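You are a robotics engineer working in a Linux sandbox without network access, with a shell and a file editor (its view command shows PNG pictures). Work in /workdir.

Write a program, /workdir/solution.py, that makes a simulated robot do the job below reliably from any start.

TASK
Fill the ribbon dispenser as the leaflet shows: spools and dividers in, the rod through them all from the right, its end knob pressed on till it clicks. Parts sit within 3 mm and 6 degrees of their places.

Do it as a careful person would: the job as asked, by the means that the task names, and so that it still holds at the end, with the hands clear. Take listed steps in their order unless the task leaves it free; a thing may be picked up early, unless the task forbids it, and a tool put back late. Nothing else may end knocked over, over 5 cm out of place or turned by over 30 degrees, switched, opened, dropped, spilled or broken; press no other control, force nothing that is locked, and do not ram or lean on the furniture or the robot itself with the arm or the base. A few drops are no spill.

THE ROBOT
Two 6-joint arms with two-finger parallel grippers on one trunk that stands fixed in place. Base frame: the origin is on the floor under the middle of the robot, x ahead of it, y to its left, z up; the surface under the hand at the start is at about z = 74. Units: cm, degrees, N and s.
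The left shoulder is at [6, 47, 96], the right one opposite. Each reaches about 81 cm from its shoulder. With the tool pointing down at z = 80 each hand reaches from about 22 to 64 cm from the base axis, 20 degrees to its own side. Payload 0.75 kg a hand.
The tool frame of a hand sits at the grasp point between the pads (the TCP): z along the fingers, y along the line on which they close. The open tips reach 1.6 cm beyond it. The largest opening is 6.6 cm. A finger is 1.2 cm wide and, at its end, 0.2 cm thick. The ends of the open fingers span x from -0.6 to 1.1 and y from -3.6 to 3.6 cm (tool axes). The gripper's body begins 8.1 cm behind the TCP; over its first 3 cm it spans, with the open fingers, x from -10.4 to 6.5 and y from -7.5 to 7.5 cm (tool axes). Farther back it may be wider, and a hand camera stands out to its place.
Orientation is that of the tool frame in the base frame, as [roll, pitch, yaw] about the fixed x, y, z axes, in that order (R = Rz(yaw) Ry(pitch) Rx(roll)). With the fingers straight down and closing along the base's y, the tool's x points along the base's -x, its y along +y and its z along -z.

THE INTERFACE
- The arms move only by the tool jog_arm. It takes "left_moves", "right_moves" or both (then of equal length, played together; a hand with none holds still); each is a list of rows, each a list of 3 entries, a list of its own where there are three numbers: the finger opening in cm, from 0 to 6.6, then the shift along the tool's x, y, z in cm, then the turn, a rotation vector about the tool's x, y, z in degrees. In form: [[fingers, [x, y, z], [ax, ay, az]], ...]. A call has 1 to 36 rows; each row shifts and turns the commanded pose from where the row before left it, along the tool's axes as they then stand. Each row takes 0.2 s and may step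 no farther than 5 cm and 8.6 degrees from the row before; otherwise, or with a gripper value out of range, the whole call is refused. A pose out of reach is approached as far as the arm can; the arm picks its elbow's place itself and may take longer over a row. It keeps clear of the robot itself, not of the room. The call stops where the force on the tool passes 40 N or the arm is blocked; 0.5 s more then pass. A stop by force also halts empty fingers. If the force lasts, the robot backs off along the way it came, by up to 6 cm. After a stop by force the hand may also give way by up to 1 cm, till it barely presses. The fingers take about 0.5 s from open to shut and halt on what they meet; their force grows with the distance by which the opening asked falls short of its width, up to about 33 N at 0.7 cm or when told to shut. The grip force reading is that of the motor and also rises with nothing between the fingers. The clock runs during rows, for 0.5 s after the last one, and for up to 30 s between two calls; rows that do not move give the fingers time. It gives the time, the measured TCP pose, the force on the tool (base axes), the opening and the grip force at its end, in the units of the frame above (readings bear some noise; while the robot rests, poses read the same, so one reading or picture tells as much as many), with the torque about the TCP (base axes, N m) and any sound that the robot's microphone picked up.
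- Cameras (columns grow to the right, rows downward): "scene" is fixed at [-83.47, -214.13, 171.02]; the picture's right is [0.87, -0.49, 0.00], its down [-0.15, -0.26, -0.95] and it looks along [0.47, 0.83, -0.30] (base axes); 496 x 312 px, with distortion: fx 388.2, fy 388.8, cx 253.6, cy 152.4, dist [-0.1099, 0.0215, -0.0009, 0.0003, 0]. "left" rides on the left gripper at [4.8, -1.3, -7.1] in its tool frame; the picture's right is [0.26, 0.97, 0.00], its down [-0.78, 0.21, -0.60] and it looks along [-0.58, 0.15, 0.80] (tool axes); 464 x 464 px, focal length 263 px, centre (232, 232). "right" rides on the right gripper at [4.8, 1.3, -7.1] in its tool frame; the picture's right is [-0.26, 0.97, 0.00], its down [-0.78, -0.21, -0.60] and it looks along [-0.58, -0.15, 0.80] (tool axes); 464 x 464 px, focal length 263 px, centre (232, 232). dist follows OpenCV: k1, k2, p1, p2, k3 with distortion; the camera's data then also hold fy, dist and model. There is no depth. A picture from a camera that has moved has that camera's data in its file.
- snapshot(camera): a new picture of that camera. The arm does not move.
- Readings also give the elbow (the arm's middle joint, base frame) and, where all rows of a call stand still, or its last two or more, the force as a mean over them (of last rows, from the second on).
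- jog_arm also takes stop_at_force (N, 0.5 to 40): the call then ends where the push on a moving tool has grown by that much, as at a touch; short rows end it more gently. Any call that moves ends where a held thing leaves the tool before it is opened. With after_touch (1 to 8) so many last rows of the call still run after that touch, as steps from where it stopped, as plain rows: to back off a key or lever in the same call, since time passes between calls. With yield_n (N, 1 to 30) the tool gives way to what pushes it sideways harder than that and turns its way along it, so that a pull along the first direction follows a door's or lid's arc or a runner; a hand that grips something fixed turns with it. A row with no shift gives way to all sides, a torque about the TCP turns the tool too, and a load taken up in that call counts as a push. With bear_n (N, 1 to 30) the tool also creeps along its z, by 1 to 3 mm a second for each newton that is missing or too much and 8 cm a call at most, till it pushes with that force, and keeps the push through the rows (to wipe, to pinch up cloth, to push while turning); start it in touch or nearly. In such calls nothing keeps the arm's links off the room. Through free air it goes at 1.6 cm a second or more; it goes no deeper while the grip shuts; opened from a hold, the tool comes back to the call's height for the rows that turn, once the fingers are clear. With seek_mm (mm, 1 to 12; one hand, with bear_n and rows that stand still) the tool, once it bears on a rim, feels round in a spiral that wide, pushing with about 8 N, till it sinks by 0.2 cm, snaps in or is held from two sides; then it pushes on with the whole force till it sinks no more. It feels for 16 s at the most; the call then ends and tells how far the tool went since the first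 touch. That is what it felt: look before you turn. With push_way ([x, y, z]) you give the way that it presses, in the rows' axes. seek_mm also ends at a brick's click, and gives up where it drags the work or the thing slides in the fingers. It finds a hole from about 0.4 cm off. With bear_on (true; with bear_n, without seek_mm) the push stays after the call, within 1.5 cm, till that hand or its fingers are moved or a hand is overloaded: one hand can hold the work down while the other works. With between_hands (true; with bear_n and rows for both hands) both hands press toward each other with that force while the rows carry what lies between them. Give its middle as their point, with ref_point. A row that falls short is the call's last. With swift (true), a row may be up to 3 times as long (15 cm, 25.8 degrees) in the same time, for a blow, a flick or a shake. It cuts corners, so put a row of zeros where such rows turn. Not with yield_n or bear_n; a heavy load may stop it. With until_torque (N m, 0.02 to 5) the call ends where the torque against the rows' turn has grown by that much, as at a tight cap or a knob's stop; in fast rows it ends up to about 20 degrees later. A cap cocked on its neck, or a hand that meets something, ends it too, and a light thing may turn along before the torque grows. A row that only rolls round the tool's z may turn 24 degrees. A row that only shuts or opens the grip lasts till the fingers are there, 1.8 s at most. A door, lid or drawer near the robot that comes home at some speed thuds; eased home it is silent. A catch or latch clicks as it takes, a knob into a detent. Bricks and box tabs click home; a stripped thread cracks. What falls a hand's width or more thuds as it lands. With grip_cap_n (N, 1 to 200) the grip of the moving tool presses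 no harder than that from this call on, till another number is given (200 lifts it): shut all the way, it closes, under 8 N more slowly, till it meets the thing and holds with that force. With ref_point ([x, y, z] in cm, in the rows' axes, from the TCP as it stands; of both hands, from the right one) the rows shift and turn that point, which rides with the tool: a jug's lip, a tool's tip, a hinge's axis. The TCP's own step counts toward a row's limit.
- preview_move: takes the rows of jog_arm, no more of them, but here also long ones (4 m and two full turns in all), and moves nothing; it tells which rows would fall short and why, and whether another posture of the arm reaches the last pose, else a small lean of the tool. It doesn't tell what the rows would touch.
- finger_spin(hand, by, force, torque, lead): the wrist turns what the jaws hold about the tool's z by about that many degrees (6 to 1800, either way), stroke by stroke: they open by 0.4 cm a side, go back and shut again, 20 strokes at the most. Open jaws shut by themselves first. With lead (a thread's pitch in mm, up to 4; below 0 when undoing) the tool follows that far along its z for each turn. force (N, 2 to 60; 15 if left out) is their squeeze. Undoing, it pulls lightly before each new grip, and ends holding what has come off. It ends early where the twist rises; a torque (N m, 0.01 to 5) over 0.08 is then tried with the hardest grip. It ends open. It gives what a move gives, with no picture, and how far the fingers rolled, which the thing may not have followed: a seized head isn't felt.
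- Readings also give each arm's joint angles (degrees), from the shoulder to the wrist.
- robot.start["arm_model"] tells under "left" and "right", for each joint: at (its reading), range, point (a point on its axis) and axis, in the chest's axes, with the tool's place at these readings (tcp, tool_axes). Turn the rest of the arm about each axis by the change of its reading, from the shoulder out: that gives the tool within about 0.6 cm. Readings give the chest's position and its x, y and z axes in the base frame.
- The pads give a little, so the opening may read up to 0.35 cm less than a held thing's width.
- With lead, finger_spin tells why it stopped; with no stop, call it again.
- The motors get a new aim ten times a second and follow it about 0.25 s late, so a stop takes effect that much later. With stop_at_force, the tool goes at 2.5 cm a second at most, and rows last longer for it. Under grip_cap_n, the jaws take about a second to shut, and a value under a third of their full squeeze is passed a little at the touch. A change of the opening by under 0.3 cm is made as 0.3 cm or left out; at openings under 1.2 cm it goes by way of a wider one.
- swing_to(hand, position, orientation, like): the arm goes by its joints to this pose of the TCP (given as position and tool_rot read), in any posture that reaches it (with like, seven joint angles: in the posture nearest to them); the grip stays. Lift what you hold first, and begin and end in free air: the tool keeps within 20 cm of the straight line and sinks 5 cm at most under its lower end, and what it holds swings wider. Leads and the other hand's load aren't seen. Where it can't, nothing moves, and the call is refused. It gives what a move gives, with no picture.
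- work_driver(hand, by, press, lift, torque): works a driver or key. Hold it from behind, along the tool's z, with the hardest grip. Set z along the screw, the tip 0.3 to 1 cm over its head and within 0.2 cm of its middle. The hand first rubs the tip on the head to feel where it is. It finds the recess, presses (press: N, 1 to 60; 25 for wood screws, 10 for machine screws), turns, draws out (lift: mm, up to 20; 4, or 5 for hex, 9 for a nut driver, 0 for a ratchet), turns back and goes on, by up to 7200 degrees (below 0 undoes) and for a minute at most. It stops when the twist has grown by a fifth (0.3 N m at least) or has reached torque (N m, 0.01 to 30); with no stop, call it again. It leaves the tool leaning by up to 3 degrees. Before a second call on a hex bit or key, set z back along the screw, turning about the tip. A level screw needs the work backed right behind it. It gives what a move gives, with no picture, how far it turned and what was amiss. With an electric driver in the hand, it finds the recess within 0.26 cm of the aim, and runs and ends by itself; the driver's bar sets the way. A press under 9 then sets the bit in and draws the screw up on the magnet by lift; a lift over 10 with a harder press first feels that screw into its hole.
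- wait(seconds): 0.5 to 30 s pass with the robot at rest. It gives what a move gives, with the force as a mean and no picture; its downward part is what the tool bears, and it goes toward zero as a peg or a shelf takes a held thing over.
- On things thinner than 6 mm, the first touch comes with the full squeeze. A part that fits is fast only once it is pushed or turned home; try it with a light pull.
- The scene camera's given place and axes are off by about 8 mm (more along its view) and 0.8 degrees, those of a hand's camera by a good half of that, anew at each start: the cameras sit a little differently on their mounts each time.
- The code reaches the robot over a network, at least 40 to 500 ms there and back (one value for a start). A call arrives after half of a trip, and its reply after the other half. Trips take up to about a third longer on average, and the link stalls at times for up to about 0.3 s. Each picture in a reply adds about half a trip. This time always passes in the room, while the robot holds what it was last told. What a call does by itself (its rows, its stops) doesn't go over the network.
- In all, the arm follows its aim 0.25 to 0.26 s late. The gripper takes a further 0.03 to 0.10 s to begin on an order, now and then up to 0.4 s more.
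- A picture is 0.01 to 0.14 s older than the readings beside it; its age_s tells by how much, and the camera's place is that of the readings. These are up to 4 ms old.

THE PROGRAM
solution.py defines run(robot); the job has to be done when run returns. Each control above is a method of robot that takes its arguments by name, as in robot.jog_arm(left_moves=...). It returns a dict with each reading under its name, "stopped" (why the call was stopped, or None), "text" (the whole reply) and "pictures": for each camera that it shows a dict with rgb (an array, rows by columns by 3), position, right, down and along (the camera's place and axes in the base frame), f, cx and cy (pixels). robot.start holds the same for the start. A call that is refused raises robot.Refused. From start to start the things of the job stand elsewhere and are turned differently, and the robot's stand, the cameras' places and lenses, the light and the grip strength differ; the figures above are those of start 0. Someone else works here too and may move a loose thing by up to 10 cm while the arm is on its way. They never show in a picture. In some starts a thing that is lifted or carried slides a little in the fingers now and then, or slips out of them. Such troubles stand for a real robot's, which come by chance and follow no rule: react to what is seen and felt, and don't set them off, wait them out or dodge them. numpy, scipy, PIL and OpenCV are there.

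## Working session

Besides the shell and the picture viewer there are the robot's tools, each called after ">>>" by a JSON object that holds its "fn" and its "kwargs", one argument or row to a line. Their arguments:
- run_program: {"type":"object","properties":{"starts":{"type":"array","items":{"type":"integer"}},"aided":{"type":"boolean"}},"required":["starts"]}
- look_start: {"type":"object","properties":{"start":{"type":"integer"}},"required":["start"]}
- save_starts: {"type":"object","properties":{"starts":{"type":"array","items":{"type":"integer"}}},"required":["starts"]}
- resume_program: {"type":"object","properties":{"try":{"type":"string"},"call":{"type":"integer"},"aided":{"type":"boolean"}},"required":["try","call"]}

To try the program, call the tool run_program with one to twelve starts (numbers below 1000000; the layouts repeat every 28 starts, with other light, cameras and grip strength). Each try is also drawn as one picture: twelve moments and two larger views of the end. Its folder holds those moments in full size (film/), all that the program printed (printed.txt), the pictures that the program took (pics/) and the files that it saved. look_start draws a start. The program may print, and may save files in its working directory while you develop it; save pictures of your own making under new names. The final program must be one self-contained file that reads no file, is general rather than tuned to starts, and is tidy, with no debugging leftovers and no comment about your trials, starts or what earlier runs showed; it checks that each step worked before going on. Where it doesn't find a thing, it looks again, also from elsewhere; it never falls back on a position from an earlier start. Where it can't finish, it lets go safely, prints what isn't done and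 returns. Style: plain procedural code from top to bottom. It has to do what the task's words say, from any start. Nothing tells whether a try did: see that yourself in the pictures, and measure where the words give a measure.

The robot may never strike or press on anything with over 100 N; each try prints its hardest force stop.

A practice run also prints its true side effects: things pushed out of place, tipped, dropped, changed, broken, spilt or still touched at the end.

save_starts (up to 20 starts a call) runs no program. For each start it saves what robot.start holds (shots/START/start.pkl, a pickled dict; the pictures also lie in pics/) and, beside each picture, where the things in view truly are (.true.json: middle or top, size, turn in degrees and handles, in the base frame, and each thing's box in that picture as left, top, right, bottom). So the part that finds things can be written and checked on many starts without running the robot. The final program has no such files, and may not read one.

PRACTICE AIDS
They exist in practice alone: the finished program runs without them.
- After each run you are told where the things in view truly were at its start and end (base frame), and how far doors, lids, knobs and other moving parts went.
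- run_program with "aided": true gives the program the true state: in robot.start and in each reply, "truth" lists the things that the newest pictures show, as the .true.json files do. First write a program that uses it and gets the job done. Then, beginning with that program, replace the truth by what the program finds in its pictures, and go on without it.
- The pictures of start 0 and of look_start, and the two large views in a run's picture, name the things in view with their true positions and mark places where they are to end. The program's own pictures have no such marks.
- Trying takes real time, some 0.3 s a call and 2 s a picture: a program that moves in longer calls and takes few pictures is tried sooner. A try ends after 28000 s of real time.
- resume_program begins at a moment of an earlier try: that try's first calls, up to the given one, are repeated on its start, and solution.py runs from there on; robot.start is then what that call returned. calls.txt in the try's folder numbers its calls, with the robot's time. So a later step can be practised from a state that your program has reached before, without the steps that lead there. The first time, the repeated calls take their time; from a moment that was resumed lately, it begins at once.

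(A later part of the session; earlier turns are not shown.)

```bash
cd /workdir && ls -la . src dev && cat src/a_head.py src/b_model.py
```

```text
.:
total 64
drwxr-xr-x 10 agent agent 4096 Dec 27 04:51 .
drwxr-xr-x 22 root  root  4096 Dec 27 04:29 ..
drwxr-xr-x  2 agent agent 4096 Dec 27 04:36 __pycache__
-rw-r--r--  1 agent agent 2853 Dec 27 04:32 all_truth.txt
-rw-r--r--  1 agent agent 3341 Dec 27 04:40 ba0.py
drwxr-xr-x  3 agent agent 4096 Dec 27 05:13 dev
-rw-r--r--  1 agent agent 1398 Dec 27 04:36 kin.py
-rw-r--r--  1 agent agent  740 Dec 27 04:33 mont.py
drwxr-xr-x  2 agent agent 4096 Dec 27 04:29 pics
drwxr-xr-x  9 agent agent 4096 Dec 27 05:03 runs
drwxr-xr-x 30 agent agent 4096 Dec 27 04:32 shots
-rw-r--r--  1 agent agent 2252 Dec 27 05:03 solution.py
drwxr-xr-x  2 agent agent 4096 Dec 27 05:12 src
drwxr-xr-x  3 agent agent 4096 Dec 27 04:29 start0
drwxr-xr-x  2 agent agent 4096 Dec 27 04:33 v

dev:
total 176
drwxr-xr-x  3 agent agent  4096 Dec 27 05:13 .
drwxr-xr-x 10 agent agent  4096 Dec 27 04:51 ..
drwxr-xr-x  2 agent agent  4096 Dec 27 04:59 __pycache__
-rw-r--r--  1 agent agent 19510 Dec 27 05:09 cams.pkl
-rw-r--r--  1 agent agent  7249 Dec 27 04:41 g0.py
-rw-r--r--  1 agent agent  3976 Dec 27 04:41 m1.py
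-rw-r--r--  1 agent agent  1459 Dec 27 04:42 m2.py
-rw-r--r--  1 agent agent  3435 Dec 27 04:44 m3.py
-rw-r--r--  1 agent agent  2841 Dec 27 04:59 sysid.py
-rw-r--r--  1 agent agent  1602 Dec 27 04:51 t1.py
-rw-r--r--  1 agent agent   798 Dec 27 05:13 t10.py
-rw-r--r--  1 agent agent 24660 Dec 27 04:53 t2.pkl
-rw-r--r--  1 agent agent  2012 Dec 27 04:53 t2.py
-rw-r--r--  1 agent agent  1951 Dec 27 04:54 t3.py
-rw-r--r--  1 agent agent  2435 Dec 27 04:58 t4.py
-rw-r--r--  1 agent agent 48572 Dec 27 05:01 t5.pkl
-rw-r--r--  1 agent agent  1592 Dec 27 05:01 t5.py
-rw-r--r--  1 agent agent  1405 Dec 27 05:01 t6.py
-rw-r--r--  1 agent agent  1297 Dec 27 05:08 t7.py
-rw-r--r--  1 agent agent  1952 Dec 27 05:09 t8.py
-rw-r--r--  1 agent agent  1781 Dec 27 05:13 t9.py
-rw-r--r--  1 agent agent  1939 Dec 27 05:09 util.py

src:
total 68
drwxr-xr-x  2 agent agent  4096 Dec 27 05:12 .
drwxr-xr-x 10 agent agent  4096 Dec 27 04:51 ..
-rw-r--r--  1 agent agent  2314 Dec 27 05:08 a_head.py
-rw-r--r--  1 agent agent  8946 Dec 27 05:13 b_model.py
-rw-r--r--  1 agent agent 15321 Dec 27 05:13 c_fit.py
-rw-r--r--  1 agent agent 12984 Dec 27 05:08 d_arm.py
-rw-r--r--  1 agent agent  8395 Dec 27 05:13 e_see.py
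"""Fill the ribbon dispenser: four dividers, five spools, the rod and its end knob.

All places are in the board's frame: origin under the middle of the holder, on top of the
board, x ahead, y to the left, z up, in cm. The hand cameras are located against a model of
the kit in every picture, and that corrects what the arms read.
"""
from functools import lru_cache
from itertools import product
from types import SimpleNamespace as Record

import cv2
import numpy as np
from scipy.spatial import ConvexHull
from scipy.spatial.transform import Rotation

DEG = np.pi / 180
X, Y, Z = np.eye(3)


class Trouble(Exception):
    """A step that has not worked."""


class Dropped(Trouble):
    """A thing has left the fingers."""


# ---------------------------------------------------------------- poses

def turn(axis, degrees):
    return cv2.Rodrigues(np.asarray(axis, float) * (degrees * DEG))[0]


def pose(place=(0, 0, 0), axes=np.eye(3)):
    result = np.eye(4)
    result[:3, :3], result[:3, 3] = axes, place
    return result


def inverse(frame):
    return pose(-frame[:3, :3].T @ frame[:3, 3], frame[:3, :3].T)


def apply(frame, points):
    return np.asarray(points, float) @ frame[:3, :3].T + frame[:3, 3]


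def shifted(frame, by):
    return pose(by) @ frame


def step_pose(step):
    """The pose made by a shift and a rotation vector (radians)."""
    return pose(step[:3], Rotation.from_rotvec(step[3:]).as_matrix())


def step_between(first, second):
    """Shift and rotation vector from one pose to another, in the axes of the first."""
    change = inverse(first) @ second
    return np.r_[change[:3, 3], Rotation.from_matrix(change[:3, :3]).as_rotvec()]


def blend(first, second, part):
    """The pose that lies this part of the straight way from one pose to another."""
    return first @ step_pose(part * step_between(first, second))


def spread(shift, degrees):
    """Covariance of a pose from the standard deviations of its shift and turn."""
    return np.diag(np.r_[np.broadcast_to(shift, 3), np.broadcast_to(degrees, 3) * DEG] ** 2)


def length(vector):
    return np.linalg.norm(vector, axis=-1)


def unit(vector):
    return vector / (length(vector)[..., None] + 1e-12)


def angle_between(first, second):
    return np.arccos(np.clip(unit(first) @ unit(second), -1, 1)) / DEG


# ---------------------------------------------------------------- models of the things

TABLE_Z = -0.9
AXIS_Z = 3.9                    # height of the rod's axis in the holder
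FLOOR_Z = 1.2                   # the holder's floor
HALF_LENGTH = 8.7               # of the holder
SLOTS = (4.8, 1.6, -1.6, -4.8)
BAYS = {"red": 6.4, "yellow": 3.2, "green": 0.0, "blue": -3.2, "purple": -6.4}
RACK = [(8.8, y) for y in (-15.0, -19.5, -24.0, -28.5)]
CRADLES = [(7.5, 16), (7.5, 24), (7.5, 32), (-3, 24), (-3, 32)]
DIVIDER_HEIGHT = 7.8
SPOOL_RADIUS, SPOOL_HALF = 2.5, 1.1
ROD_TIP = 19.8                  # from the middle of the rod's head
TIP = np.array([0.33, 0, 1.6])  # the middle of the fingertips in the tool's frame
MOST_FACES = 34

# logarithms of brightness, red / green and blue / green of an upward face, less those of white
COLOURS = {
    "teal": (-0.7, -0.5, 0.03), "brown": (-0.4, 0.23, -0.24), "board": (-0.2, 0.12, -0.18),
    "divider": (-0.35, 0.15, -0.25), "rod": (-0.6, 0.26, -0.28), "knob": (-0.95, 0.3, -0.21),
    "table": (-0.42, -0.03, 0.02), "white": (0.0, 0.0, 0.0), "finger": (-1.5, 0.0, 0.0),
    "hole": (-0.7, 0.0, 0.0), "red": (-0.7, 0.95, 0.04), "yellow": (-0.3, 0.18, -0.95),
    "green": (-0.8, -0.48, -0.35), "blue": (-0.65, -0.21, 0.47), "purple": (-0.5, 0.36, 0.62),
}
MATERIALS = list(COLOURS)
LOOKS = np.array(list(COLOURS.values()))


def box(x0, x1, y0, y1, z0, z1):
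    return np.array([[x, y, z] for x in (x0, x1) for y in (y0, y1) for z in (z0, z1)], float)


def plate(outline, *ys):
    """Corners of an outline in x and z, repeated at each y."""
    return np.array([[x, y, z] for y in ys for x, z in outline], float)


def disc(radius, *ys, z=0.0, sides=32):
    angles = (np.arange(sides) + 0.5) * 2 * np.pi / sides
    return plate(np.c_[radius * np.cos(angles), z + radius * np.sin(angles)], *ys)


def make_shape(solids, spacing=0.25):
    """Face planes and points along the edges of a list of (corners, material) convex solids."""
    planes, edges = [], []
    for number, (corners, _) in enumerate(solids):
        faces = []
        for face in ConvexHull(corners).equations:
            if not any(np.abs(face - known).max() < 1e-4 for known in faces):
                faces.append(face)
        faces = np.array(faces)
        planes.append(faces[np.arange(MOST_FACES) % len(faces)])
        on = (np.abs(corners @ faces[:, :3].T + faces[:, 3]) < 1e-5).astype(int)
        for i, j in zip(*np.nonzero(np.triu(on @ on.T >= 2, 1))):
            run = corners[j] - corners[i]
            if length(run) < 0.06:
                continue
            sides = faces[np.flatnonzero(on[i] & on[j])[:2], :3].ravel()
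            count = max(1, int(length(run) / spacing / (3 if length(run) > 22 else 1)))
            edges += [np.r_[corners[i] + run * (k + 0.5) / count, unit(run), sides, number]
                      for k in range(count)]
    edges = np.array(edges)
    middles = np.array([(corners.min(0) + corners.max(0)) / 2 for corners, _ in solids])
    return Record(
        planes=np.array(planes), middles=middles,
        halves=np.array([np.ptp(corners, axis=0) / 2 for corners, _ in solids]),
        radii=np.array([length(solid[0] - middle).max() for solid, middle in zip(solids, middles)]),
        materials=np.array([MATERIALS.index(material) for _, material in solids]),
        corners=np.vstack([corners for corners, _ in solids]),
        points=edges[:, :3], runs=edges[:, 3:6], sides=edges[:, 6:12].reshape(-1, 2, 3),
        owners=edges[:, 12].astype(int))


def holder_shape():
    angles = np.arange(15, 166, 15) * DEG
    end = [(3.4, FLOOR_Z), *zip(2.6 * np.cos(angles), AXIS_Z + 2.6 * np.sin(angles)), (-3.4, FLOOR_Z)]
    rib = ((0.25, FLOOR_Z), (0.25, 2.88), (0.4, 3.18), (0.75, 3.18), (0.75, FLOOR_Z))
    solids = [(box(-4, 4, -HALF_LENGTH, HALF_LENGTH, 0, FLOOR_Z), "teal")]
    for s in (1, -1):
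        solids += [(plate(end, s * 7.7, s * HALF_LENGTH), "teal"),
                   (disc(0.7, s * 7.69, s * 8.71, z=AXIS_Z, sides=16), "hole"),
                   (box(s * 3.2, s * 3.6, -7.7, 7.7, FLOOR_Z, 2.36), "teal")]
        solids += [(box(s * 1.51, s * 2.0, max(y - 1.34, -7.7), min(y + 1.34, 7.7), FLOOR_Z, 1.89), "brown")
                   for y in BAYS.values()]
        solids += [(np.array([[s * x, slot + t * y, z] for x in (2.63, 3.18) for y, z in rib]), "teal")
                   for slot in SLOTS for t in (1, -1)]
    return make_shape(solids)


def board_shape():
    blocks = [box(-10.25, -7.95, y - 0.5, y + 0.5, 0, 1.55) for y in (-15.05, -28.8)]
    for s in (1, -1):
        for t in (1, -1):
            blocks += [box(s * 1.9, s * 4.89, t * 8.82, t * 9.59, 0, 0.77),
                       box(s * 4.12, s * 4.89, t * 6.6, t * 8.82, 0, 0.77)]
        blocks += [box(x - 2, x + 2, y + s * 0.27, y + s * 0.85, 0, 1.35) for x, y in RACK]
        blocks += [box(x + s * 1.5, x + s * 2, y - 1.5, y + 1.5, 0, 0.68) for x, y in CRADLES]
        blocks += [box(-9.1 + s * 0.5, -9.1 + s * 1.15, y - 0.5, y + 0.5, 1.55, 2.17) for y in (-15.05, -28.8)]
        blocks += [box(-7 + s * 0.73, -7 + s * 1.22, 14, 17, 0, 0.4)]
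    return make_shape([(box(-13, 13, -36, 36, TABLE_Z, 0), "board")] + [(block, "brown") for block in blocks])


def divider_shape():
    """Its origin is the middle of its foot; y runs through it."""
    outline = [(-3.1, 0), (3.1, 0), (3.1, 4.5), (1.2, DIVIDER_HEIGHT), (-1.2, DIVIDER_HEIGHT), (-3.1, 4.5)]
    hole = disc(0.8, -0.21, 0.21, z=AXIS_Z - FLOOR_Z, sides=16)
    return make_shape([(plate(outline, -0.2, 0.2), "divider"), (hole, "hole")], 0.15)


@lru_cache(maxsize=None)
def spool_shape(colour):
    """Its origin is its middle; y is its axis, as for the rod and the knob."""
    return make_shape([
        (disc(SPOOL_RADIUS, 0.95, SPOOL_HALF), "white"), (disc(SPOOL_RADIUS, -0.95, -SPOOL_HALF), "white"),
        (disc(2.4, -0.95, 0.95), colour), (disc(1.82, -1.105, 1.105), colour),
        (disc(1.27, -1.11, 1.11), "white"), (disc(0.72, -1.115, 1.115, sides=16), "hole")], 0.15)


def rod_shape():
    shaft = np.r_[disc(0.45, 1, ROD_TIP - 0.55, sides=16), disc(0.19, ROD_TIP, sides=16)]
    return make_shape([(shaft, "rod"), (disc(1.2, -1, 1), "knob")], 0.15)


def knob_shape():
    """Its hole opens toward -y."""
    return make_shape([(disc(1.2, -1, 1), "knob"), (disc(0.6, -1.01, 0, sides=16), "hole")], 0.1)


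def finger_corners(side, opening):
    """The wedge of one finger and the thicker root behind it, in the tool's frame."""
    wedge = np.r_[box(-0.17, 0.83, 0, 0.15, 1.6, 1.6)[::2], box(-1.97, 1.85, 0.49, 2.4, -3.5, -3.5)[::2]]
    root = np.r_[wedge[4:], box(-2.6, 2.9, 0.55, 2.6, -4.2, -4.2)[::2], box(-2.8, 2.9, 0.6, 2.8, -6.6, -6.6)[::2]]
    return [(part + [0, opening / 2, 0]) * [1, side, 1] for part in (wedge, root)]


def hand_corners(sign, opening):
    """Fingers, rail, both cameras and wrist, in the tool's frame."""
    housing = [(-2.6, -11.4), (-8.8, -8.9), (-10.6, -11.6), (-6.5, -14.2), (-2.6, -13.2)]
    return [*finger_corners(1, opening), *finger_corners(-1, opening), box(-2.6, 2.6, -7.5, 7.5, -11, -7.4),
            box(2.6, 6.3, -1.1, 1.1, -9, -6.3) - 1.3 * sign * Y, plate(housing, -2.4, 2.4),
            box(-3.5, 3.5, -3.5, 3.5, -23.5, -11)]


@lru_cache(maxsize=None)
def hand_shape(sign, opening):
    return make_shape([(corners, "finger") for corners in hand_corners(sign, opening)], 0.4)


@lru_cache(maxsize=None)
def leaflet_shape():
    """Its origin is on the table, under the middle of the page's lower edge."""
    return make_shape([(plate([(0, 0.3), (13.2, 26.9), (19.3, 0.3)], -21, 21), "white")], 0.15)


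def finger_shape(opening):
    shape = make_shape([(finger_corners(side, opening)[0], "finger") for side in (1, -1)], 0.1)
    ends = shape.points[:, 2] > -2.2
    for name in ("points", "runs", "sides", "owners"):
        setattr(shape, name, getattr(shape, name)[ends])
    return shape


def make_thing(name, shape, where):
    return Record(name=name, shape=shape, pose=where, lost=False)


def gap(first, second, most=3.0):
    """The free distance between two things, or a little less; below zero where they overlap."""
    for one, other in ((first, second), (second, first)):
        shape, into = other.shape, inverse(other.pose) @ one.pose
        apart = length(np.maximum(np.abs(apply(into, one.shape.middles)[:, None] - shape.middles) - shape.halves, 0))
        close = apart < one.shape.radii[:, None] + most
        if not close.any():
            break
        points, solids = apply(into, one.shape.points[close.any(1)[one.shape.owners]]), np.flatnonzero(close.any(0))
        outside = (np.abs(points[:, None] - shape.middles[solids]) - shape.halves[solids]).max(2)
        point, solid = np.nonzero(outside < most)
        planes = shape.planes[solids[solid]]
        heights = np.einsum("nfk,nk->nf", planes[..., :3], points[point]) + planes[..., 3]
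        most = heights.max(1).min(initial=most)
    return most
```

```bash
cd /workdir && cat src/c_fit.py src/d_arm.py
```

```text
# ---------------------------------------------------------------- fitting models to pictures

def make_view(picture):
    """A picture without lens distortion, with its colour features; the camera's pose comes later."""
    rgb = np.asarray(picture["rgb"]).astype(np.float32)
    focal = np.array([picture["f"], picture.get("fy", picture["f"])], float)
    centre = np.array([picture["cx"], picture["cy"]], float) - 0.5
    if picture.get("dist") is not None:
        lens = np.array([[focal[0], 0, centre[0]], [0, focal[1], centre[1]], [0, 0, 1]])
        rgb = cv2.undistort(rgb, lens, np.array(picture["dist"], float))
    logs = np.log(cv2.GaussianBlur(rgb, (0, 0), 0.6) + 10)
    features = np.dstack([np.log(np.exp(logs).mean(2)), logs[..., 0] - logs[..., 1], logs[..., 2] - logs[..., 1]])
    return Record(rgb=rgb, features=features, focal=focal, centre=centre, pose=np.eye(4),
                  size=np.array(rgb.shape[1::-1]), free=np.ones(rgb.shape[:2], np.uint8),
                  white=np.array([np.percentile(features[..., 0], 97), 0.02, -0.11]), likeness={})


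def project(view, points):
    local = apply(inverse(view.pose), points)
    return local[..., :2] / np.maximum(local[..., 2:], 0.1) * view.focal + view.centre, local[..., 2]


def rays_through(view, pixels):
    flat = (np.asarray(pixels, float) - view.centre) / view.focal
    return unit(np.c_[flat, np.ones(len(flat))]) @ view.pose[:3, :3].T


def on_level(view, pixels, z):
    """Where the rays through these pixels meet a level plane."""
    rays = rays_through(view, pixels)
    return view.pose[:3, 3] + rays * ((z - view.pose[2, 3]) / np.minimum(rays[:, 2], -1e-3))[:, None]


def sample(image, pixels):
    """The image at these pixels, between pixels too; zero outside it."""
    grid = pixels.reshape(-1, pixels.shape[-2], 2).astype(np.float32)
    values = cv2.remap(image, grid[..., 0], grid[..., 1], cv2.INTER_LINEAR)
    return values.reshape(pixels.shape[:-1] + image.shape[2:])


def hide(view, corners, margin):
    """Leave the outline of a convex solid out of all fits in this picture."""
    pixels, depth = project(view, corners)
    if (depth > 0.3).sum() >= 3:
        outline = cv2.convexHull(pixels[depth > 0.3].clip(-5000, 5000).round().astype(np.int32))
        cv2.fillConvexPoly(view.free, outline, 0)
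        cv2.polylines(view.free, [outline], True, 0, 2 * margin + 1)


def cast(things, origin, rays):
    """Distance, number, material and normal of the first solid on each ray; -1 where there is none."""
    distance = np.full(len(rays), np.inf)
    solid, material = np.full((2, len(rays)), -1)
    normal = np.zeros((len(rays), 3))
    first = 0
    for thing in things:
        shape, axes = thing.shape, thing.pose[:3, :3]
        start, ways = apply(inverse(thing.pose), origin), rays @ axes
        ahead = ways @ (shape.middles - start).T
        ray, part = np.nonzero(length(shape.middles - start) ** 2 - ahead ** 2 < shape.radii ** 2)
        slope = np.einsum("nfk,nk->nf", shape.planes[part, :, :3], ways[ray])
        reach = -(shape.planes @ np.r_[start, 1])[part] / np.where(np.abs(slope) < 1e-9, 1e-9, slope)
        enter = np.where(slope < 0, reach, -np.inf)
        face, enter = enter.argmax(1), enter.max(1)
        hit = (enter > 0) & (enter < np.where(slope >= 0, reach, np.inf).min(1)) & (enter < distance[ray])
        order = np.flatnonzero(hit)[np.argsort(-enter[hit])]
        ray, part = ray[order], part[order]
        distance[ray], solid[ray], material[ray] = enter[order], first + part, shape.materials[part]
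        normal[ray] = shape.planes[part, face[order], :3] @ axes.T
        first += len(shape.radii)
    return distance, solid, material, normal


def visible_edges(view, movers, others):
    """The edge points of the movers that the view should show, and the colour step across each."""
    eye = view.pose[:3, 3]
    firsts = np.cumsum([0] + [len(thing.shape.radii) for thing in movers])
    points = np.vstack([apply(thing.pose, thing.shape.points) for thing in movers])
    runs = np.vstack([thing.shape.runs @ thing.pose[:3, :3].T for thing in movers])
    sides = np.vstack([thing.shape.sides @ thing.pose[:3, :3].T for thing in movers])
    owners = np.concatenate([thing.shape.owners + first for thing, first in zip(movers, firsts)])
    facing = np.einsum("nsk,nk->ns", sides, eye - points) > 0
    smooth = (sides[:, 0] * sides[:, 1]).sum(1) > 0.85
    pixels, depth = project(view, points)
    keep = np.where(smooth, facing.sum(1) == 1, facing.any(1)) & (depth > 1)
    keep &= ((pixels > 3) & (pixels < view.size - 4)).all(1)
    keep &= sample(view.free, pixels.clip(0, view.size)) > 0
    keep = np.flatnonzero(keep)
    keep = keep[np.sort(np.unique(pixels[keep] // 2 @ [1, 1000], return_index=True)[1])]
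    points, pixels, owners = points[keep], pixels[keep], owners[keep]
    along = unit(project(view, points + 0.01 * runs[keep])[0] - pixels)
    across = along[:, ::-1] * [-1, 1]
    rays = rays_through(view, np.vstack([pixels, pixels - 1.2 * across, pixels + 1.2 * across]))
    distance, solid, material, normal = (
        found.reshape(3, len(points), *found.shape[1:]) for found in cast(movers + others, eye, rays))
    keep = (distance[0] > length(points - eye) - 0.05) & (solid[1:] == owners).any(0)
    alike = material[1] == material[2]
    crease = alike & ((normal[1] * normal[2]).sum(1) > 0.85)
    keep &= ~(crease & np.isclose(distance[1], distance[2], atol=1))
    looks = LOOKS[np.where(material < 0, MATERIALS.index("table"), material)]
    looks[..., 0] -= 0.45 * (1 - normal[..., 2].clip(0, 1)) * (material >= 0)
    step = looks[2] - looks[1]
    vague = (material[1:] == MATERIALS.index("hole")).any(0)
    vague |= (np.abs(step[:, 0]) < 0.35) & (length(step[:, 1:]) < 0.12)
    step[:, 0] = np.where(np.abs(step[:, 0]) < 0.35, 0, 0.35 * step[:, 0])
    return Record(points=points[keep], pixels=pixels[keep], across=across[keep], vague=vague[keep],
                  step=unit(step[keep]), outline=(material[1:] < 0).any(0)[keep],
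                  weight=np.where(vague | alike, 0.35, 1.0)[keep])


def edge_score(edges, change):
    """How well changes of the features across the edges agree with the expected ones, 0 to 1."""
    change = change * np.float32([0.35, 1, 1])
    agreed = (change * edges.step[:, None]).sum(-1)
    agreed = agreed * np.clip(1.6 * agreed / (length(change) + 1e-6), 0, 1)
    agreed = np.where(edges.vague[:, None], np.abs(change[..., 0]), agreed)
    return agreed / (agreed + 0.05)


def match_edges(view, edges, reach):
    """The offset of the best picture edge within reach of each model edge, and its weight."""
    offsets = np.arange(-reach - 1.5, reach + 1.6, 0.5)
    grid = edges.pixels[:, None] + offsets[:, None] * edges.across[:, None]
    features, rgb = sample(view.features, grid), sample(view.rgb, grid)
    slope = length(rgb[:, 2:] - rgb[:, :-2])
    before, middle, after = slope[:, 1:-3], slope[:, 2:-2], slope[:, 3:-1]
    offsets, grid = offsets[3:-3], grid[:, 3:-3]
    score = edge_score(edges, features[:, 6:] - features[:, :-6]) * middle / (middle + 6)
    score *= (middle >= after) & (middle > before) & (sample(view.free, grid) > 0)
    score *= ((grid > 2) & (grid < view.size - 3)).all(-1)
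    best = np.arange(len(score)), (score * np.exp(-0.5 * (offsets / reach) ** 2)).argmax(1)
    bend = np.minimum(before[best] - 2 * middle[best] + after[best], -1e-6)
    return offsets[best[1]] + 0.25 * (before[best] - after[best]) / bend, score[best] * (score[best] > 0.1)


def pixel_motion(view, points, pivot):
    """How the pixels of points move with a small step of the pivot that carries them."""
    local = apply(inverse(view.pose), points)
    lens = np.zeros((len(points), 2, 3))
    lens[:, 0, 0] = lens[:, 1, 1] = 1
    lens[:, :, 2] = -local[:, :2] / local[:, 2:]
    shift = lens * view.focal[:, None] / local[:, 2, None, None] @ view.pose[:3, :3].T @ pivot[:3, :3]
    return np.concatenate([shift, np.cross(apply(inverse(pivot), points)[:, None], shift)], axis=2)


def carried(things, motion):
    return [make_thing(thing.name, thing.shape, motion @ thing.pose) for thing in things]


def coarse_steps(sights, pivot, covariance):
    """A few promising steps of the pivot within its uncertainty, by a narrowing random search."""
    random = np.random.default_rng(0)
    root = np.linalg.cholesky(covariance + 1e-12 * np.eye(6))
    tracks = []
    for view, movers, others in sights:
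        edges = visible_edges(view, movers, others)
        chance = edges.weight * random.random(len(edges.weight)) ** 0.5
        some = np.argsort(-chance)[:260]
        if len(some) >= 8:
            edges = Record(**{name: values[some] for name, values in vars(edges).items()})
            tracks.append((view, edges, pixel_motion(view, edges.points, pivot) @ root))
    if not tracks:
        return [np.zeros(6)]
    flow = np.vstack([track[2].reshape(-1, 6) for track in tracks])
    strength, ways = np.linalg.eigh(2 * flow.T @ flow / len(flow))
    strength = np.sqrt(strength.clip(1e-6))
    if strength.max() < 1.2:
        return [np.zeros(6)]
    kept, width = np.zeros((1, 6)), 1.2 * strength.max()
    while True:
        blur = np.clip(width / 5, 1, 4)
        tries = kept[np.arange(500) % len(kept)]
        tries = np.r_[kept, tries + random.normal(size=(500, 6)) * np.minimum(width / strength, 1.1) @ ways.T]
        total = -0.3 * (tries ** 2).sum(1)
        for view, edges, motion in tracks:
            soft = cv2.GaussianBlur(view.features, (0, 0), blur * 0.7)
            grid = edges.pixels[:, None] + np.einsum("npk,tk->ntp", motion, tries)
            gap = blur * edges.across[:, None]
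            score = edge_score(edges, sample(soft, grid + gap) - sample(soft, grid - gap))
            inside = (sample(view.free, grid + gap) > 0) & (sample(view.free, grid - gap) > 0)
            total += edges.weight @ np.where(inside, score, 0.15)
        width *= 0.5
        kept = []
        for good in tries[np.argsort(-total)[:60]]:
            if len(kept) < 6 and all(length((good - other) @ ways * strength) > max(width, 2) for other in kept):
                kept.append(good)
        kept = np.array(kept)
        if width < 1:
            return list(kept[:3] @ root.T)


def refine(sights, pivot, covariance, step, reaches):
    """Move the pivot's things onto the picture edges near them."""
    prior = np.linalg.inv(covariance + 1e-12 * np.eye(6))
    fit = Record(step=step, information=np.zeros((6, 6)), support=0.0, share=0.0)
    for reach in reaches:
        moved = pivot @ step_pose(fit.step)
        rows = []
        for view, movers, others in sights:
            edges = visible_edges(view, carried(movers, moved @ inverse(pivot)), others)
            if len(edges.points) >= 4:
                slopes = np.einsum("np,npk->nk", edges.across, pixel_motion(view, edges.points, moved))
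                rows.append((slopes, *match_edges(view, edges, reach), edges.weight))
        if not rows:
            break
        slopes, offsets, scores, weights = (np.concatenate(column) for column in zip(*rows))
        change = np.zeros(6)
        for scale in (reach, reach / 2, reach / 3, reach / 4, reach / 4):
            misses = offsets - slopes @ change
            trust = 0.5 * scores * weights / (1 + (misses / scale) ** 2) ** 2
            fit.information = slopes.T @ (slopes * trust[:, None])
            change = np.linalg.solve(fit.information + prior, slopes.T @ (trust * offsets) - prior @ fit.step)
        fit.step = step_between(pivot, moved @ step_pose(change))
        fit.support = weights @ (np.minimum(2 * scores, 1) * np.exp(-0.5 * (misses / 0.7) ** 2))
        fit.share = fit.support / weights.sum()
    fit.merit = fit.support * fit.share - 0.5 * fit.step @ prior @ fit.step
    return fit


def align(sights, pivot, covariance):
    """The step of the pivot that best lays its things on the pictures.

    Each sight is (view, things that move with the pivot, things that only hide them).
    """
    fits = [refine(sights, pivot, covariance, step, (4, 3)) for step in coarse_steps(sights, pivot, covariance)]
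    return refine(sights, pivot, covariance, max(fits, key=lambda fit: fit.merit).step, (3, 2, 2))


# ---------------------------------------------------------------- searching pictures

def likeness(view, material):
    """For each pixel, from -1 to 1, how much it looks like a material; zero where it is hidden."""
    if material not in view.likeness:
        light, tint = view.features[..., 0] - view.white[0], view.features[..., 1:] - view.white[1:]
        strength, wanted = length(tint), np.array(COLOURS[material])
        if material == "hole":
            like = 0 * light
        elif material == "white":
            like = np.minimum((light + 0.4) / 0.2, (0.16 - strength) / 0.08)
        else:
            aside = np.arccos(np.clip(unit(tint) @ unit(wanted[1:]), -1, 1)) / DEG
            like = np.minimum((22 - aside) / 8, (strength / length(wanted[1:]) - 0.45) / 0.15)
            like = np.minimum(like, (wanted[0] + 0.5 - light) / 0.1 if material == "knob" else (light + 1.9) / 0.2)
        view.likeness[material] = (like.clip(-1, 1) * view.free).astype(np.float32)
    return view.likeness[material]


def patches(view, material, least=8):
    """The middles of the patches of a material in the picture, largest first."""
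    mask = cv2.morphologyEx(np.uint8(likeness(view, material) > 0), cv2.MORPH_CLOSE, np.ones((5, 5)))
    _, _, sizes, middles = cv2.connectedComponentsWithStats(mask)
    areas = sizes[1:, cv2.CC_STAT_AREA]
    return middles[1:][np.argsort(-areas)[:(areas >= least).sum()]]


def cover(view, thing, shifts, cell, others):
    """For each shift of a thing, the area on which the picture agrees with it, less that on which it does not."""
    eye, corners = view.pose[:3, 3], apply(thing.pose, thing.shape.corners)
    middle = (corners.min(0) + corners.max(0)) / 2
    right = unit(np.cross(middle - eye, view.pose[:3, 1]))
    span = np.arange(-1.2, 1.2, cell / length(corners - middle).max()) * length(corners - middle).max()
    grid = np.array(list(product(span, span))) @ [right, unit(np.cross(middle - eye, right))]
    rays = unit(middle + grid - eye)
    distance, solid, material, _ = cast([thing] + others, eye, rays)
    total = np.zeros(len(shifts))
    for kind in set(material[(solid >= 0) & (solid < len(thing.shape.radii))]):
        mine = (material == kind) & (solid < len(thing.shape.radii))
        pixels = project(view, eye + rays[mine] * distance[mine, None] + shifts[:, None])[0]
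        agree = sample(likeness(view, MATERIALS[kind]), pixels.clip(-9, 9999)).sum(1)
        total += agree * (0.3 if MATERIALS[kind] == "white" else 1)
    return total * cell ** 2


def search(views, shape, poses, reach, cell, others=()):
    """Each pose, shifted on its level to where the thing fits best, with its score; the best come first."""
    span = np.arange(-reach, reach + 0.01, cell)
    shifts = np.array(list(product(span, span, [0])))
    found = []
    for where in poses:
        total = sum(cover(view, make_thing("", shape, where), shifts, cell, list(others)) for view in views)
        found.append((total.max(), shifted(where, shifts[total.argmax()])))
    return sorted(found, key=lambda hit: -hit[0])
# ---------------------------------------------------------------- moving the arms

UPPER_ARM, FOREARM, HAND, ELBOW_BEND = 30.6, 30.0, 19.98, 11.22
JOINTS_FROM = np.array([-150, -80, 27, -125, 15, -165])
JOINTS_TO = np.array([150, 66, 160, 125, 118, 165])
FRICTION = np.array([0.3, 0.6, 0.42, 0.15, 0.1, 0.2])   # degrees by which moving joints trail
WIDE_OPEN = 6.6


def make_arm(robot, side):
    """An arm. Its joints count like those of the left one; base and offsets turn readings into true poses."""
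    start = robot.start
    arm = Record(
        side=side, sign=1 if side == "left" else -1,
        shoulder=np.add(start["arm_model"][side]["point"][1], start["chest position"]),
        base=pose(), offsets=np.zeros(6), doubt=np.zeros((12, 12)), opening=WIDE_OPEN, held=None, hold=None,
        lag=np.c_[np.zeros(6), FRICTION], lag_doubt=np.tile(np.diag([0.5, 0.1]) ** 2, (6, 1, 1)))
    take_reading(arm, start)
    arm.command = forward(arm, arm.joints)
    arm.mount = arm.told_mount = inverse(arm.command) @ camera_pose(start["pictures"][side])
    return arm


def camera_pose(picture):
    axes = np.c_[picture["right"], picture["down"], picture["along"]]
    return pose(picture["position"], Rotation.from_matrix(axes).as_matrix())


def links(arm, joints):
    """The poses of forearm (at the elbow) and tool in the robot's frame."""
    plane = turn(Z, -joints[0])
    elbow = arm.shoulder + UPPER_ARM * (plane @ turn(Y, joints[1] + ELBOW_BEND))[:, 2]
    forearm = plane @ turn(Y, joints[1] + joints[2]) @ turn(Z, -joints[3])
    axes = forearm @ turn(Y, joints[4]) @ turn(Z, -joints[5])
    return pose(elbow, forearm), pose(elbow + FOREARM * forearm[:, 2] + HAND * axes[:, 2], axes)


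def forward(arm, joints):
    return links(arm, joints)[1]


def backward(arm, tool):
    """The joints, elbow up, for a pose in the robot's frame; the arm is straight if that is too far."""
    wrist = tool[:3, 3] - HAND * tool[:3, 2] - arm.shoulder
    far = length(wrist)
    swing, lean = -np.arctan2(wrist[1], wrist[0]) / DEG, np.arctan2(length(wrist[:2]), wrist[2]) / DEG
    bend = (UPPER_ARM ** 2 - FOREARM ** 2) * np.array([1, -1])
    upper, fore = np.arccos(np.clip((far ** 2 + bend) / (2 * far * np.array([UPPER_ARM, FOREARM])), -1, 1)) / DEG
    axes = (turn(Z, -swing) @ turn(Y, lean + fore)).T @ tool[:3, :3]
    wrist_joints = (-np.arctan2(axes[1, 2], axes[0, 2]), np.arccos(np.clip(axes[2, 2], -1, 1)),
                    -np.arctan2(axes[2, 1], -axes[2, 0]))
    return np.r_[swing, lean - upper - ELBOW_BEND, upper + fore + ELBOW_BEND, np.array(wrist_joints) / DEG]


def slopes_of(arm, joints):
    """The tool's step for one degree of each joint."""
    tool = forward(arm, joints)
    return np.array([step_between(tool, forward(arm, joints + 0.01 * one)) / 0.01 for one in np.eye(6)]).T


def tool_pose(arm, joints=None):
    """The true pose of the tool in the board's frame."""
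    return arm.base @ forward(arm, (arm.joints if joints is None else joints) + arm.offsets)


def joints_for(arm, tool):
    return backward(arm, inverse(arm.base) @ tool) - arm.offsets


def reserve(joints):
    """By how many degrees these joints stay inside the ranges where the arm works well."""
    return min((joints - JOINTS_FROM).min(), (JOINTS_TO - joints).min())


def take_reading(arm, reply):
    """Joints that agree with both the joint readings and the finer reading of the tool."""
    side = arm.side
    joints = np.delete(reply[side + "_joint angles"], 2) * [arm.sign, 1, 1, arm.sign, 1, arm.sign]
    axes = Rotation.from_euler("xyz", reply[side + "_tool_rot"], degrees=True).as_matrix()
    weights = np.repeat([5, 1 / DEG], 3)
    slopes = slopes_of(arm, joints) * weights[:, None]
    miss = step_between(forward(arm, joints), pose(reply[side + "_position"], axes)) * weights
    arm.joints = joints + np.linalg.solve(slopes.T @ slopes + np.eye(6), slopes.T @ miss)
    arm.width, arm.force = reply[side + "_gripper_width"], np.array(reply[side + "_force"])
    carry_along(arm)


def carry_along(arm):
    if arm.held is not None:
        arm.held.pose = tool_pose(arm) @ arm.hold


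def send(job, aims, **options):
    """Play rows of commanded joints, given by side; returns the reply."""
    rows = {}
    for side, joints in aims.items():
        arm, rows[side + "_moves"] = job.arms[side], []
        for aim in joints:
            command = arm.command if aim is None else forward(arm, aim)
            step = step_between(arm.command, command).round(9)
            rows[side + "_moves"].append([arm.opening, step[:3].tolist(), (step[3:] / DEG).tolist()])
            arm.command = command
    reply = job.robot.jog_arm(**rows, **options)
    for arm in job.arms.values():
        take_reading(arm, reply)
    return reply


def learn_lag(arm, miss, way, moved):
    """Kalman step for the sag and the friction of each joint."""
    arm.lag_doubt[:, 0, 0] += 0.03 ** 2 + (0.012 * moved) ** 2
    slopes = np.c_[np.ones(6), -way]
    shared = np.einsum("jab,jb->ja", arm.lag_doubt, slopes)
    gain = shared / ((shared * slopes).sum(1) + (0.15 / np.maximum(np.abs(way), 0.1)) ** 2)[:, None]
    arm.lag += gain * miss[:, None]
    arm.lag[:, 1] = arm.lag[:, 1].clip(0.03, 1.5)
    arm.lag_doubt -= gain[:, :, None] * shared[:, None]


def follow(job, arm, path, rests=0, touching=False, **options):
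    """Follow rows of joints, leading each joint by its friction; returns why it stopped, or None."""
    for first in range(0, len(path), 33):
        rows, start = np.array(path[first:first + 33]), tool_pose(arm)[:3, 3]
        padded = np.r_[[arm.joints] * 3, rows, rows[-1:]]
        ways = ((padded[4:] - padded[:-4]) / 0.15).clip(-1, 1)
        aims = rows - arm.lag[:, 0] + arm.lag[:, 1] * ways
        aimed = backward(arm, arm.command)
        lead_in = joint_path(arm, aimed, aims[0], ease=False)[:-1][:2]
        stopped = send(job, {arm.side: [*lead_in, *aims] + [None] * rests}, **options)["stopped"]
        miss = arm.joints - rows[-1]
        if stopped or np.abs(miss).max() > 4 and not touching:
            line = [a + (b - a) * part for a, b in zip([aimed, *aims], aims) for part in np.linspace(0, 1, 9)]
            places = np.array([forward(arm, aim)[:3, 3] for aim in line])
            nearest = line[length(places - forward(arm, arm.joints)[:3, 3]).argmin()]
            arm.command = forward(arm, nearest if stopped else arm.joints - arm.lag[:, 0])
            arm.lag_doubt[:, 0, 0] += 0.3 ** 2
            return stopped or "the arm fell short"
        if not touching:
            learn_lag(arm, miss, ways[-1], length(tool_pose(arm)[:3, 3] - start))
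    return None


def eased(count):
    """Parts of a way of so many full rows, with a gentle start and end."""
    speeds = np.minimum(np.minimum(np.arange(1, count + 4), np.arange(count + 3, 0, -1) ** 1.4 * 0.6), 3)
    return np.cumsum(speeds) / speeds.sum()


def joint_path(arm, start, end, ease=True):
    """Rows on the straight way between two sets of joints."""
    tools = [forward(arm, start + (end - start) * part) for part in np.linspace(0, 1, 7)]
    steps = np.array([step_between(*pair) for pair in zip(tools, tools[1:])])
    rows = 6 * max(length(steps[:, :3]).max() / 3.4, length(steps[:, 3:]).max() / DEG / 6)
    count = max(1, int(np.ceil(rows)))
    parts = eased(count) if ease else np.arange(1, count + 1) / count
    return [start + (end - start) * part for part in parts]


def line_path(arm, start, goal, pace):
    """Rows on the straight way of the tool, at about this many cm a row."""
    step = step_between(start, goal)
    rows = max(length(step[:3]) / pace, length(step[3:]) / DEG / 4)
    parts = eased(int(np.ceil(rows))) if rows > 2 else (0.6, 1)
    path = [joints_for(arm, blend(start, goal, part)) for part in parts]
    if min(map(reserve, path)) < -7:
        raise Trouble(f"the {arm.side} arm cannot reach that far")
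    return path


def slide(job, arm, goal, pace=1.0, **options):
    """Move the tool straight to a pose; returns why it stopped, or None."""
    return follow(job, arm, line_path(arm, tool_pose(arm), goal, pace), **options)


def miss_at(arm, goal, point):
    """How far a point of the tool is from where it is at the goal, and the tool's turn from there."""
    tool = tool_pose(arm)
    return apply(tool, point) - apply(goal, point), length(step_between(goal, tool)[3:]) / DEG


def settle(job, arm, goal, within=0.12, point=TIP, tries=6):
    """Correct the tool till a point of it is so near its place along each axis; tells if it got there."""
    for attempt in range(tries + 1):
        shift, angle = miss_at(arm, goal, point)
        if (np.abs(shift) < within).all() and angle < 0.8:
            return True
        if attempt == tries or slide(job, arm, goal, 0.5):
            return False


def set_fingers(job, arm, opening):
    arm.opening = opening
    send(job, {arm.side: [None, None]})


# ---------------------------------------------------------------- keeping clear

@lru_cache(maxsize=None)
def forearm_shape():
    return make_shape([(box(-4, 4, -4, 4, -4, FOREARM), "finger")], 0.6)


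def arm_things(arm, joints, opening):
    forearm, tool = links(arm, joints + arm.offsets)
    return [make_thing("hand", hand_shape(arm.sign, round(opening, 1)), arm.base @ tool),
            make_thing("forearm", forearm_shape(), arm.base @ forearm)]


def other_arm(job, arm):
    return job.arms["right" if arm.side == "left" else "left"]


def obstacles(job, arm, but=()):
    """All that this arm must keep clear of, except the named things."""
    other = other_arm(job, arm)
    things = [thing for thing in job.things.values() if thing is not arm.held and thing.name not in but]
    return things + job.room + arm_things(other, other.joints, other.width)


def clearance(moving, things, least=-9.0, most=3.0):
    """The least gap between moving things and others; the search ends once it is under least."""
    for first, second in product(moving, things):
        most = gap(first, second, most)
        if most < least:
            break
    return most


def load_at(arm, joints):
    """The arm and what it holds."""
    moving = arm_things(arm, joints, arm.width)
    return moving + ([make_thing("load", arm.held.shape, moving[0].pose @ arm.hold)] if arm.held else [])


def is_free(arm, path, things, margin):
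    """Whether a path keeps the margin, or at least what its ends have."""
    ends = [clearance(load_at(arm, joints), things, most=margin) for joints in (path[0], path[-1])]
    places = np.array([forward(arm, joints)[:3, 3] for joints in path])
    needs = np.minimum(ends[0] + 0.25 * length(places - places[0]), ends[1] + 0.25 * length(places - places[-1]))
    return all(clearance(load_at(arm, joints), things, need, margin) >= need
               for joints, need in zip(path, np.minimum(needs, margin) - 0.1))


def raised(arm, joints, height):
    """Joints that hold the tool so much higher, nearer the shoulder where the reach is short."""
    tool = tool_pose(arm, joints)
    inward = unit((apply(arm.base, arm.shoulder) - tool[:3, 3]) * [1, 1, 0])
    choices = [joints_for(arm, shifted(tool, height * (Z + part * inward))) for part in (0, 0.3, 0.7, -0.3)]
    return next((choice for choice in choices if reserve(choice) > -3), joints)


def route(job, arm, end):
    """Rows to these joints that keep clear of everything, or None."""
    things, start = obstacles(job, arm), arm.joints
    rest = np.array([0, -5, 100, 0, 80, 0.0])
    detours = [[]] + [[raised(arm, start, up), raised(arm, end, down)]
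                      for up, down in ((0, 5), (5, 0), (5, 5), (10, 10), (17, 17))]
    detours += [[raised(arm, start, up), rest, raised(arm, end, up)] for up in (6, 14)]
    for margin, detour in product((1.8, 0.9), detours):
        stops = [start, *detour, end]
        legs = [leg for leg in zip(stops, stops[1:]) if leg[0] is not leg[1] and np.ptp(leg, axis=0).max() > 0.01]
        path = [start] + [joints for leg in legs for joints in joint_path(arm, *leg)]
        if is_free(arm, path, things, margin):
            return path[1:]
    return None


def travel(job, arm, goal):
    """Take the tool through free air to a pose; it ends early where the hand loses its load."""
    end = joints_for(arm, goal)
    if reserve(end) < -3:
        raise Trouble(f"the {arm.side} arm cannot reach that far")
    for _ in range(3):
        path = route(job, arm, end)
        if path is None:
            raise Trouble(f"the {arm.side} arm has no free way")
        stopped = follow(job, arm, path, rests=1)
        check_hold(arm)
        if not stopped:
            return
    raise Trouble(f"the {arm.side} arm was stopped: {stopped}")


def check_hold(arm):
    """Raise Dropped if the fingers have closed on nothing."""
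    if arm.held is not None and arm.width < 0.3 * arm.held_width:
        thing, arm.held = arm.held, None
        thing.lost = True
        raise Dropped(f"the {thing.name} slipped out of the {arm.side} hand")
```

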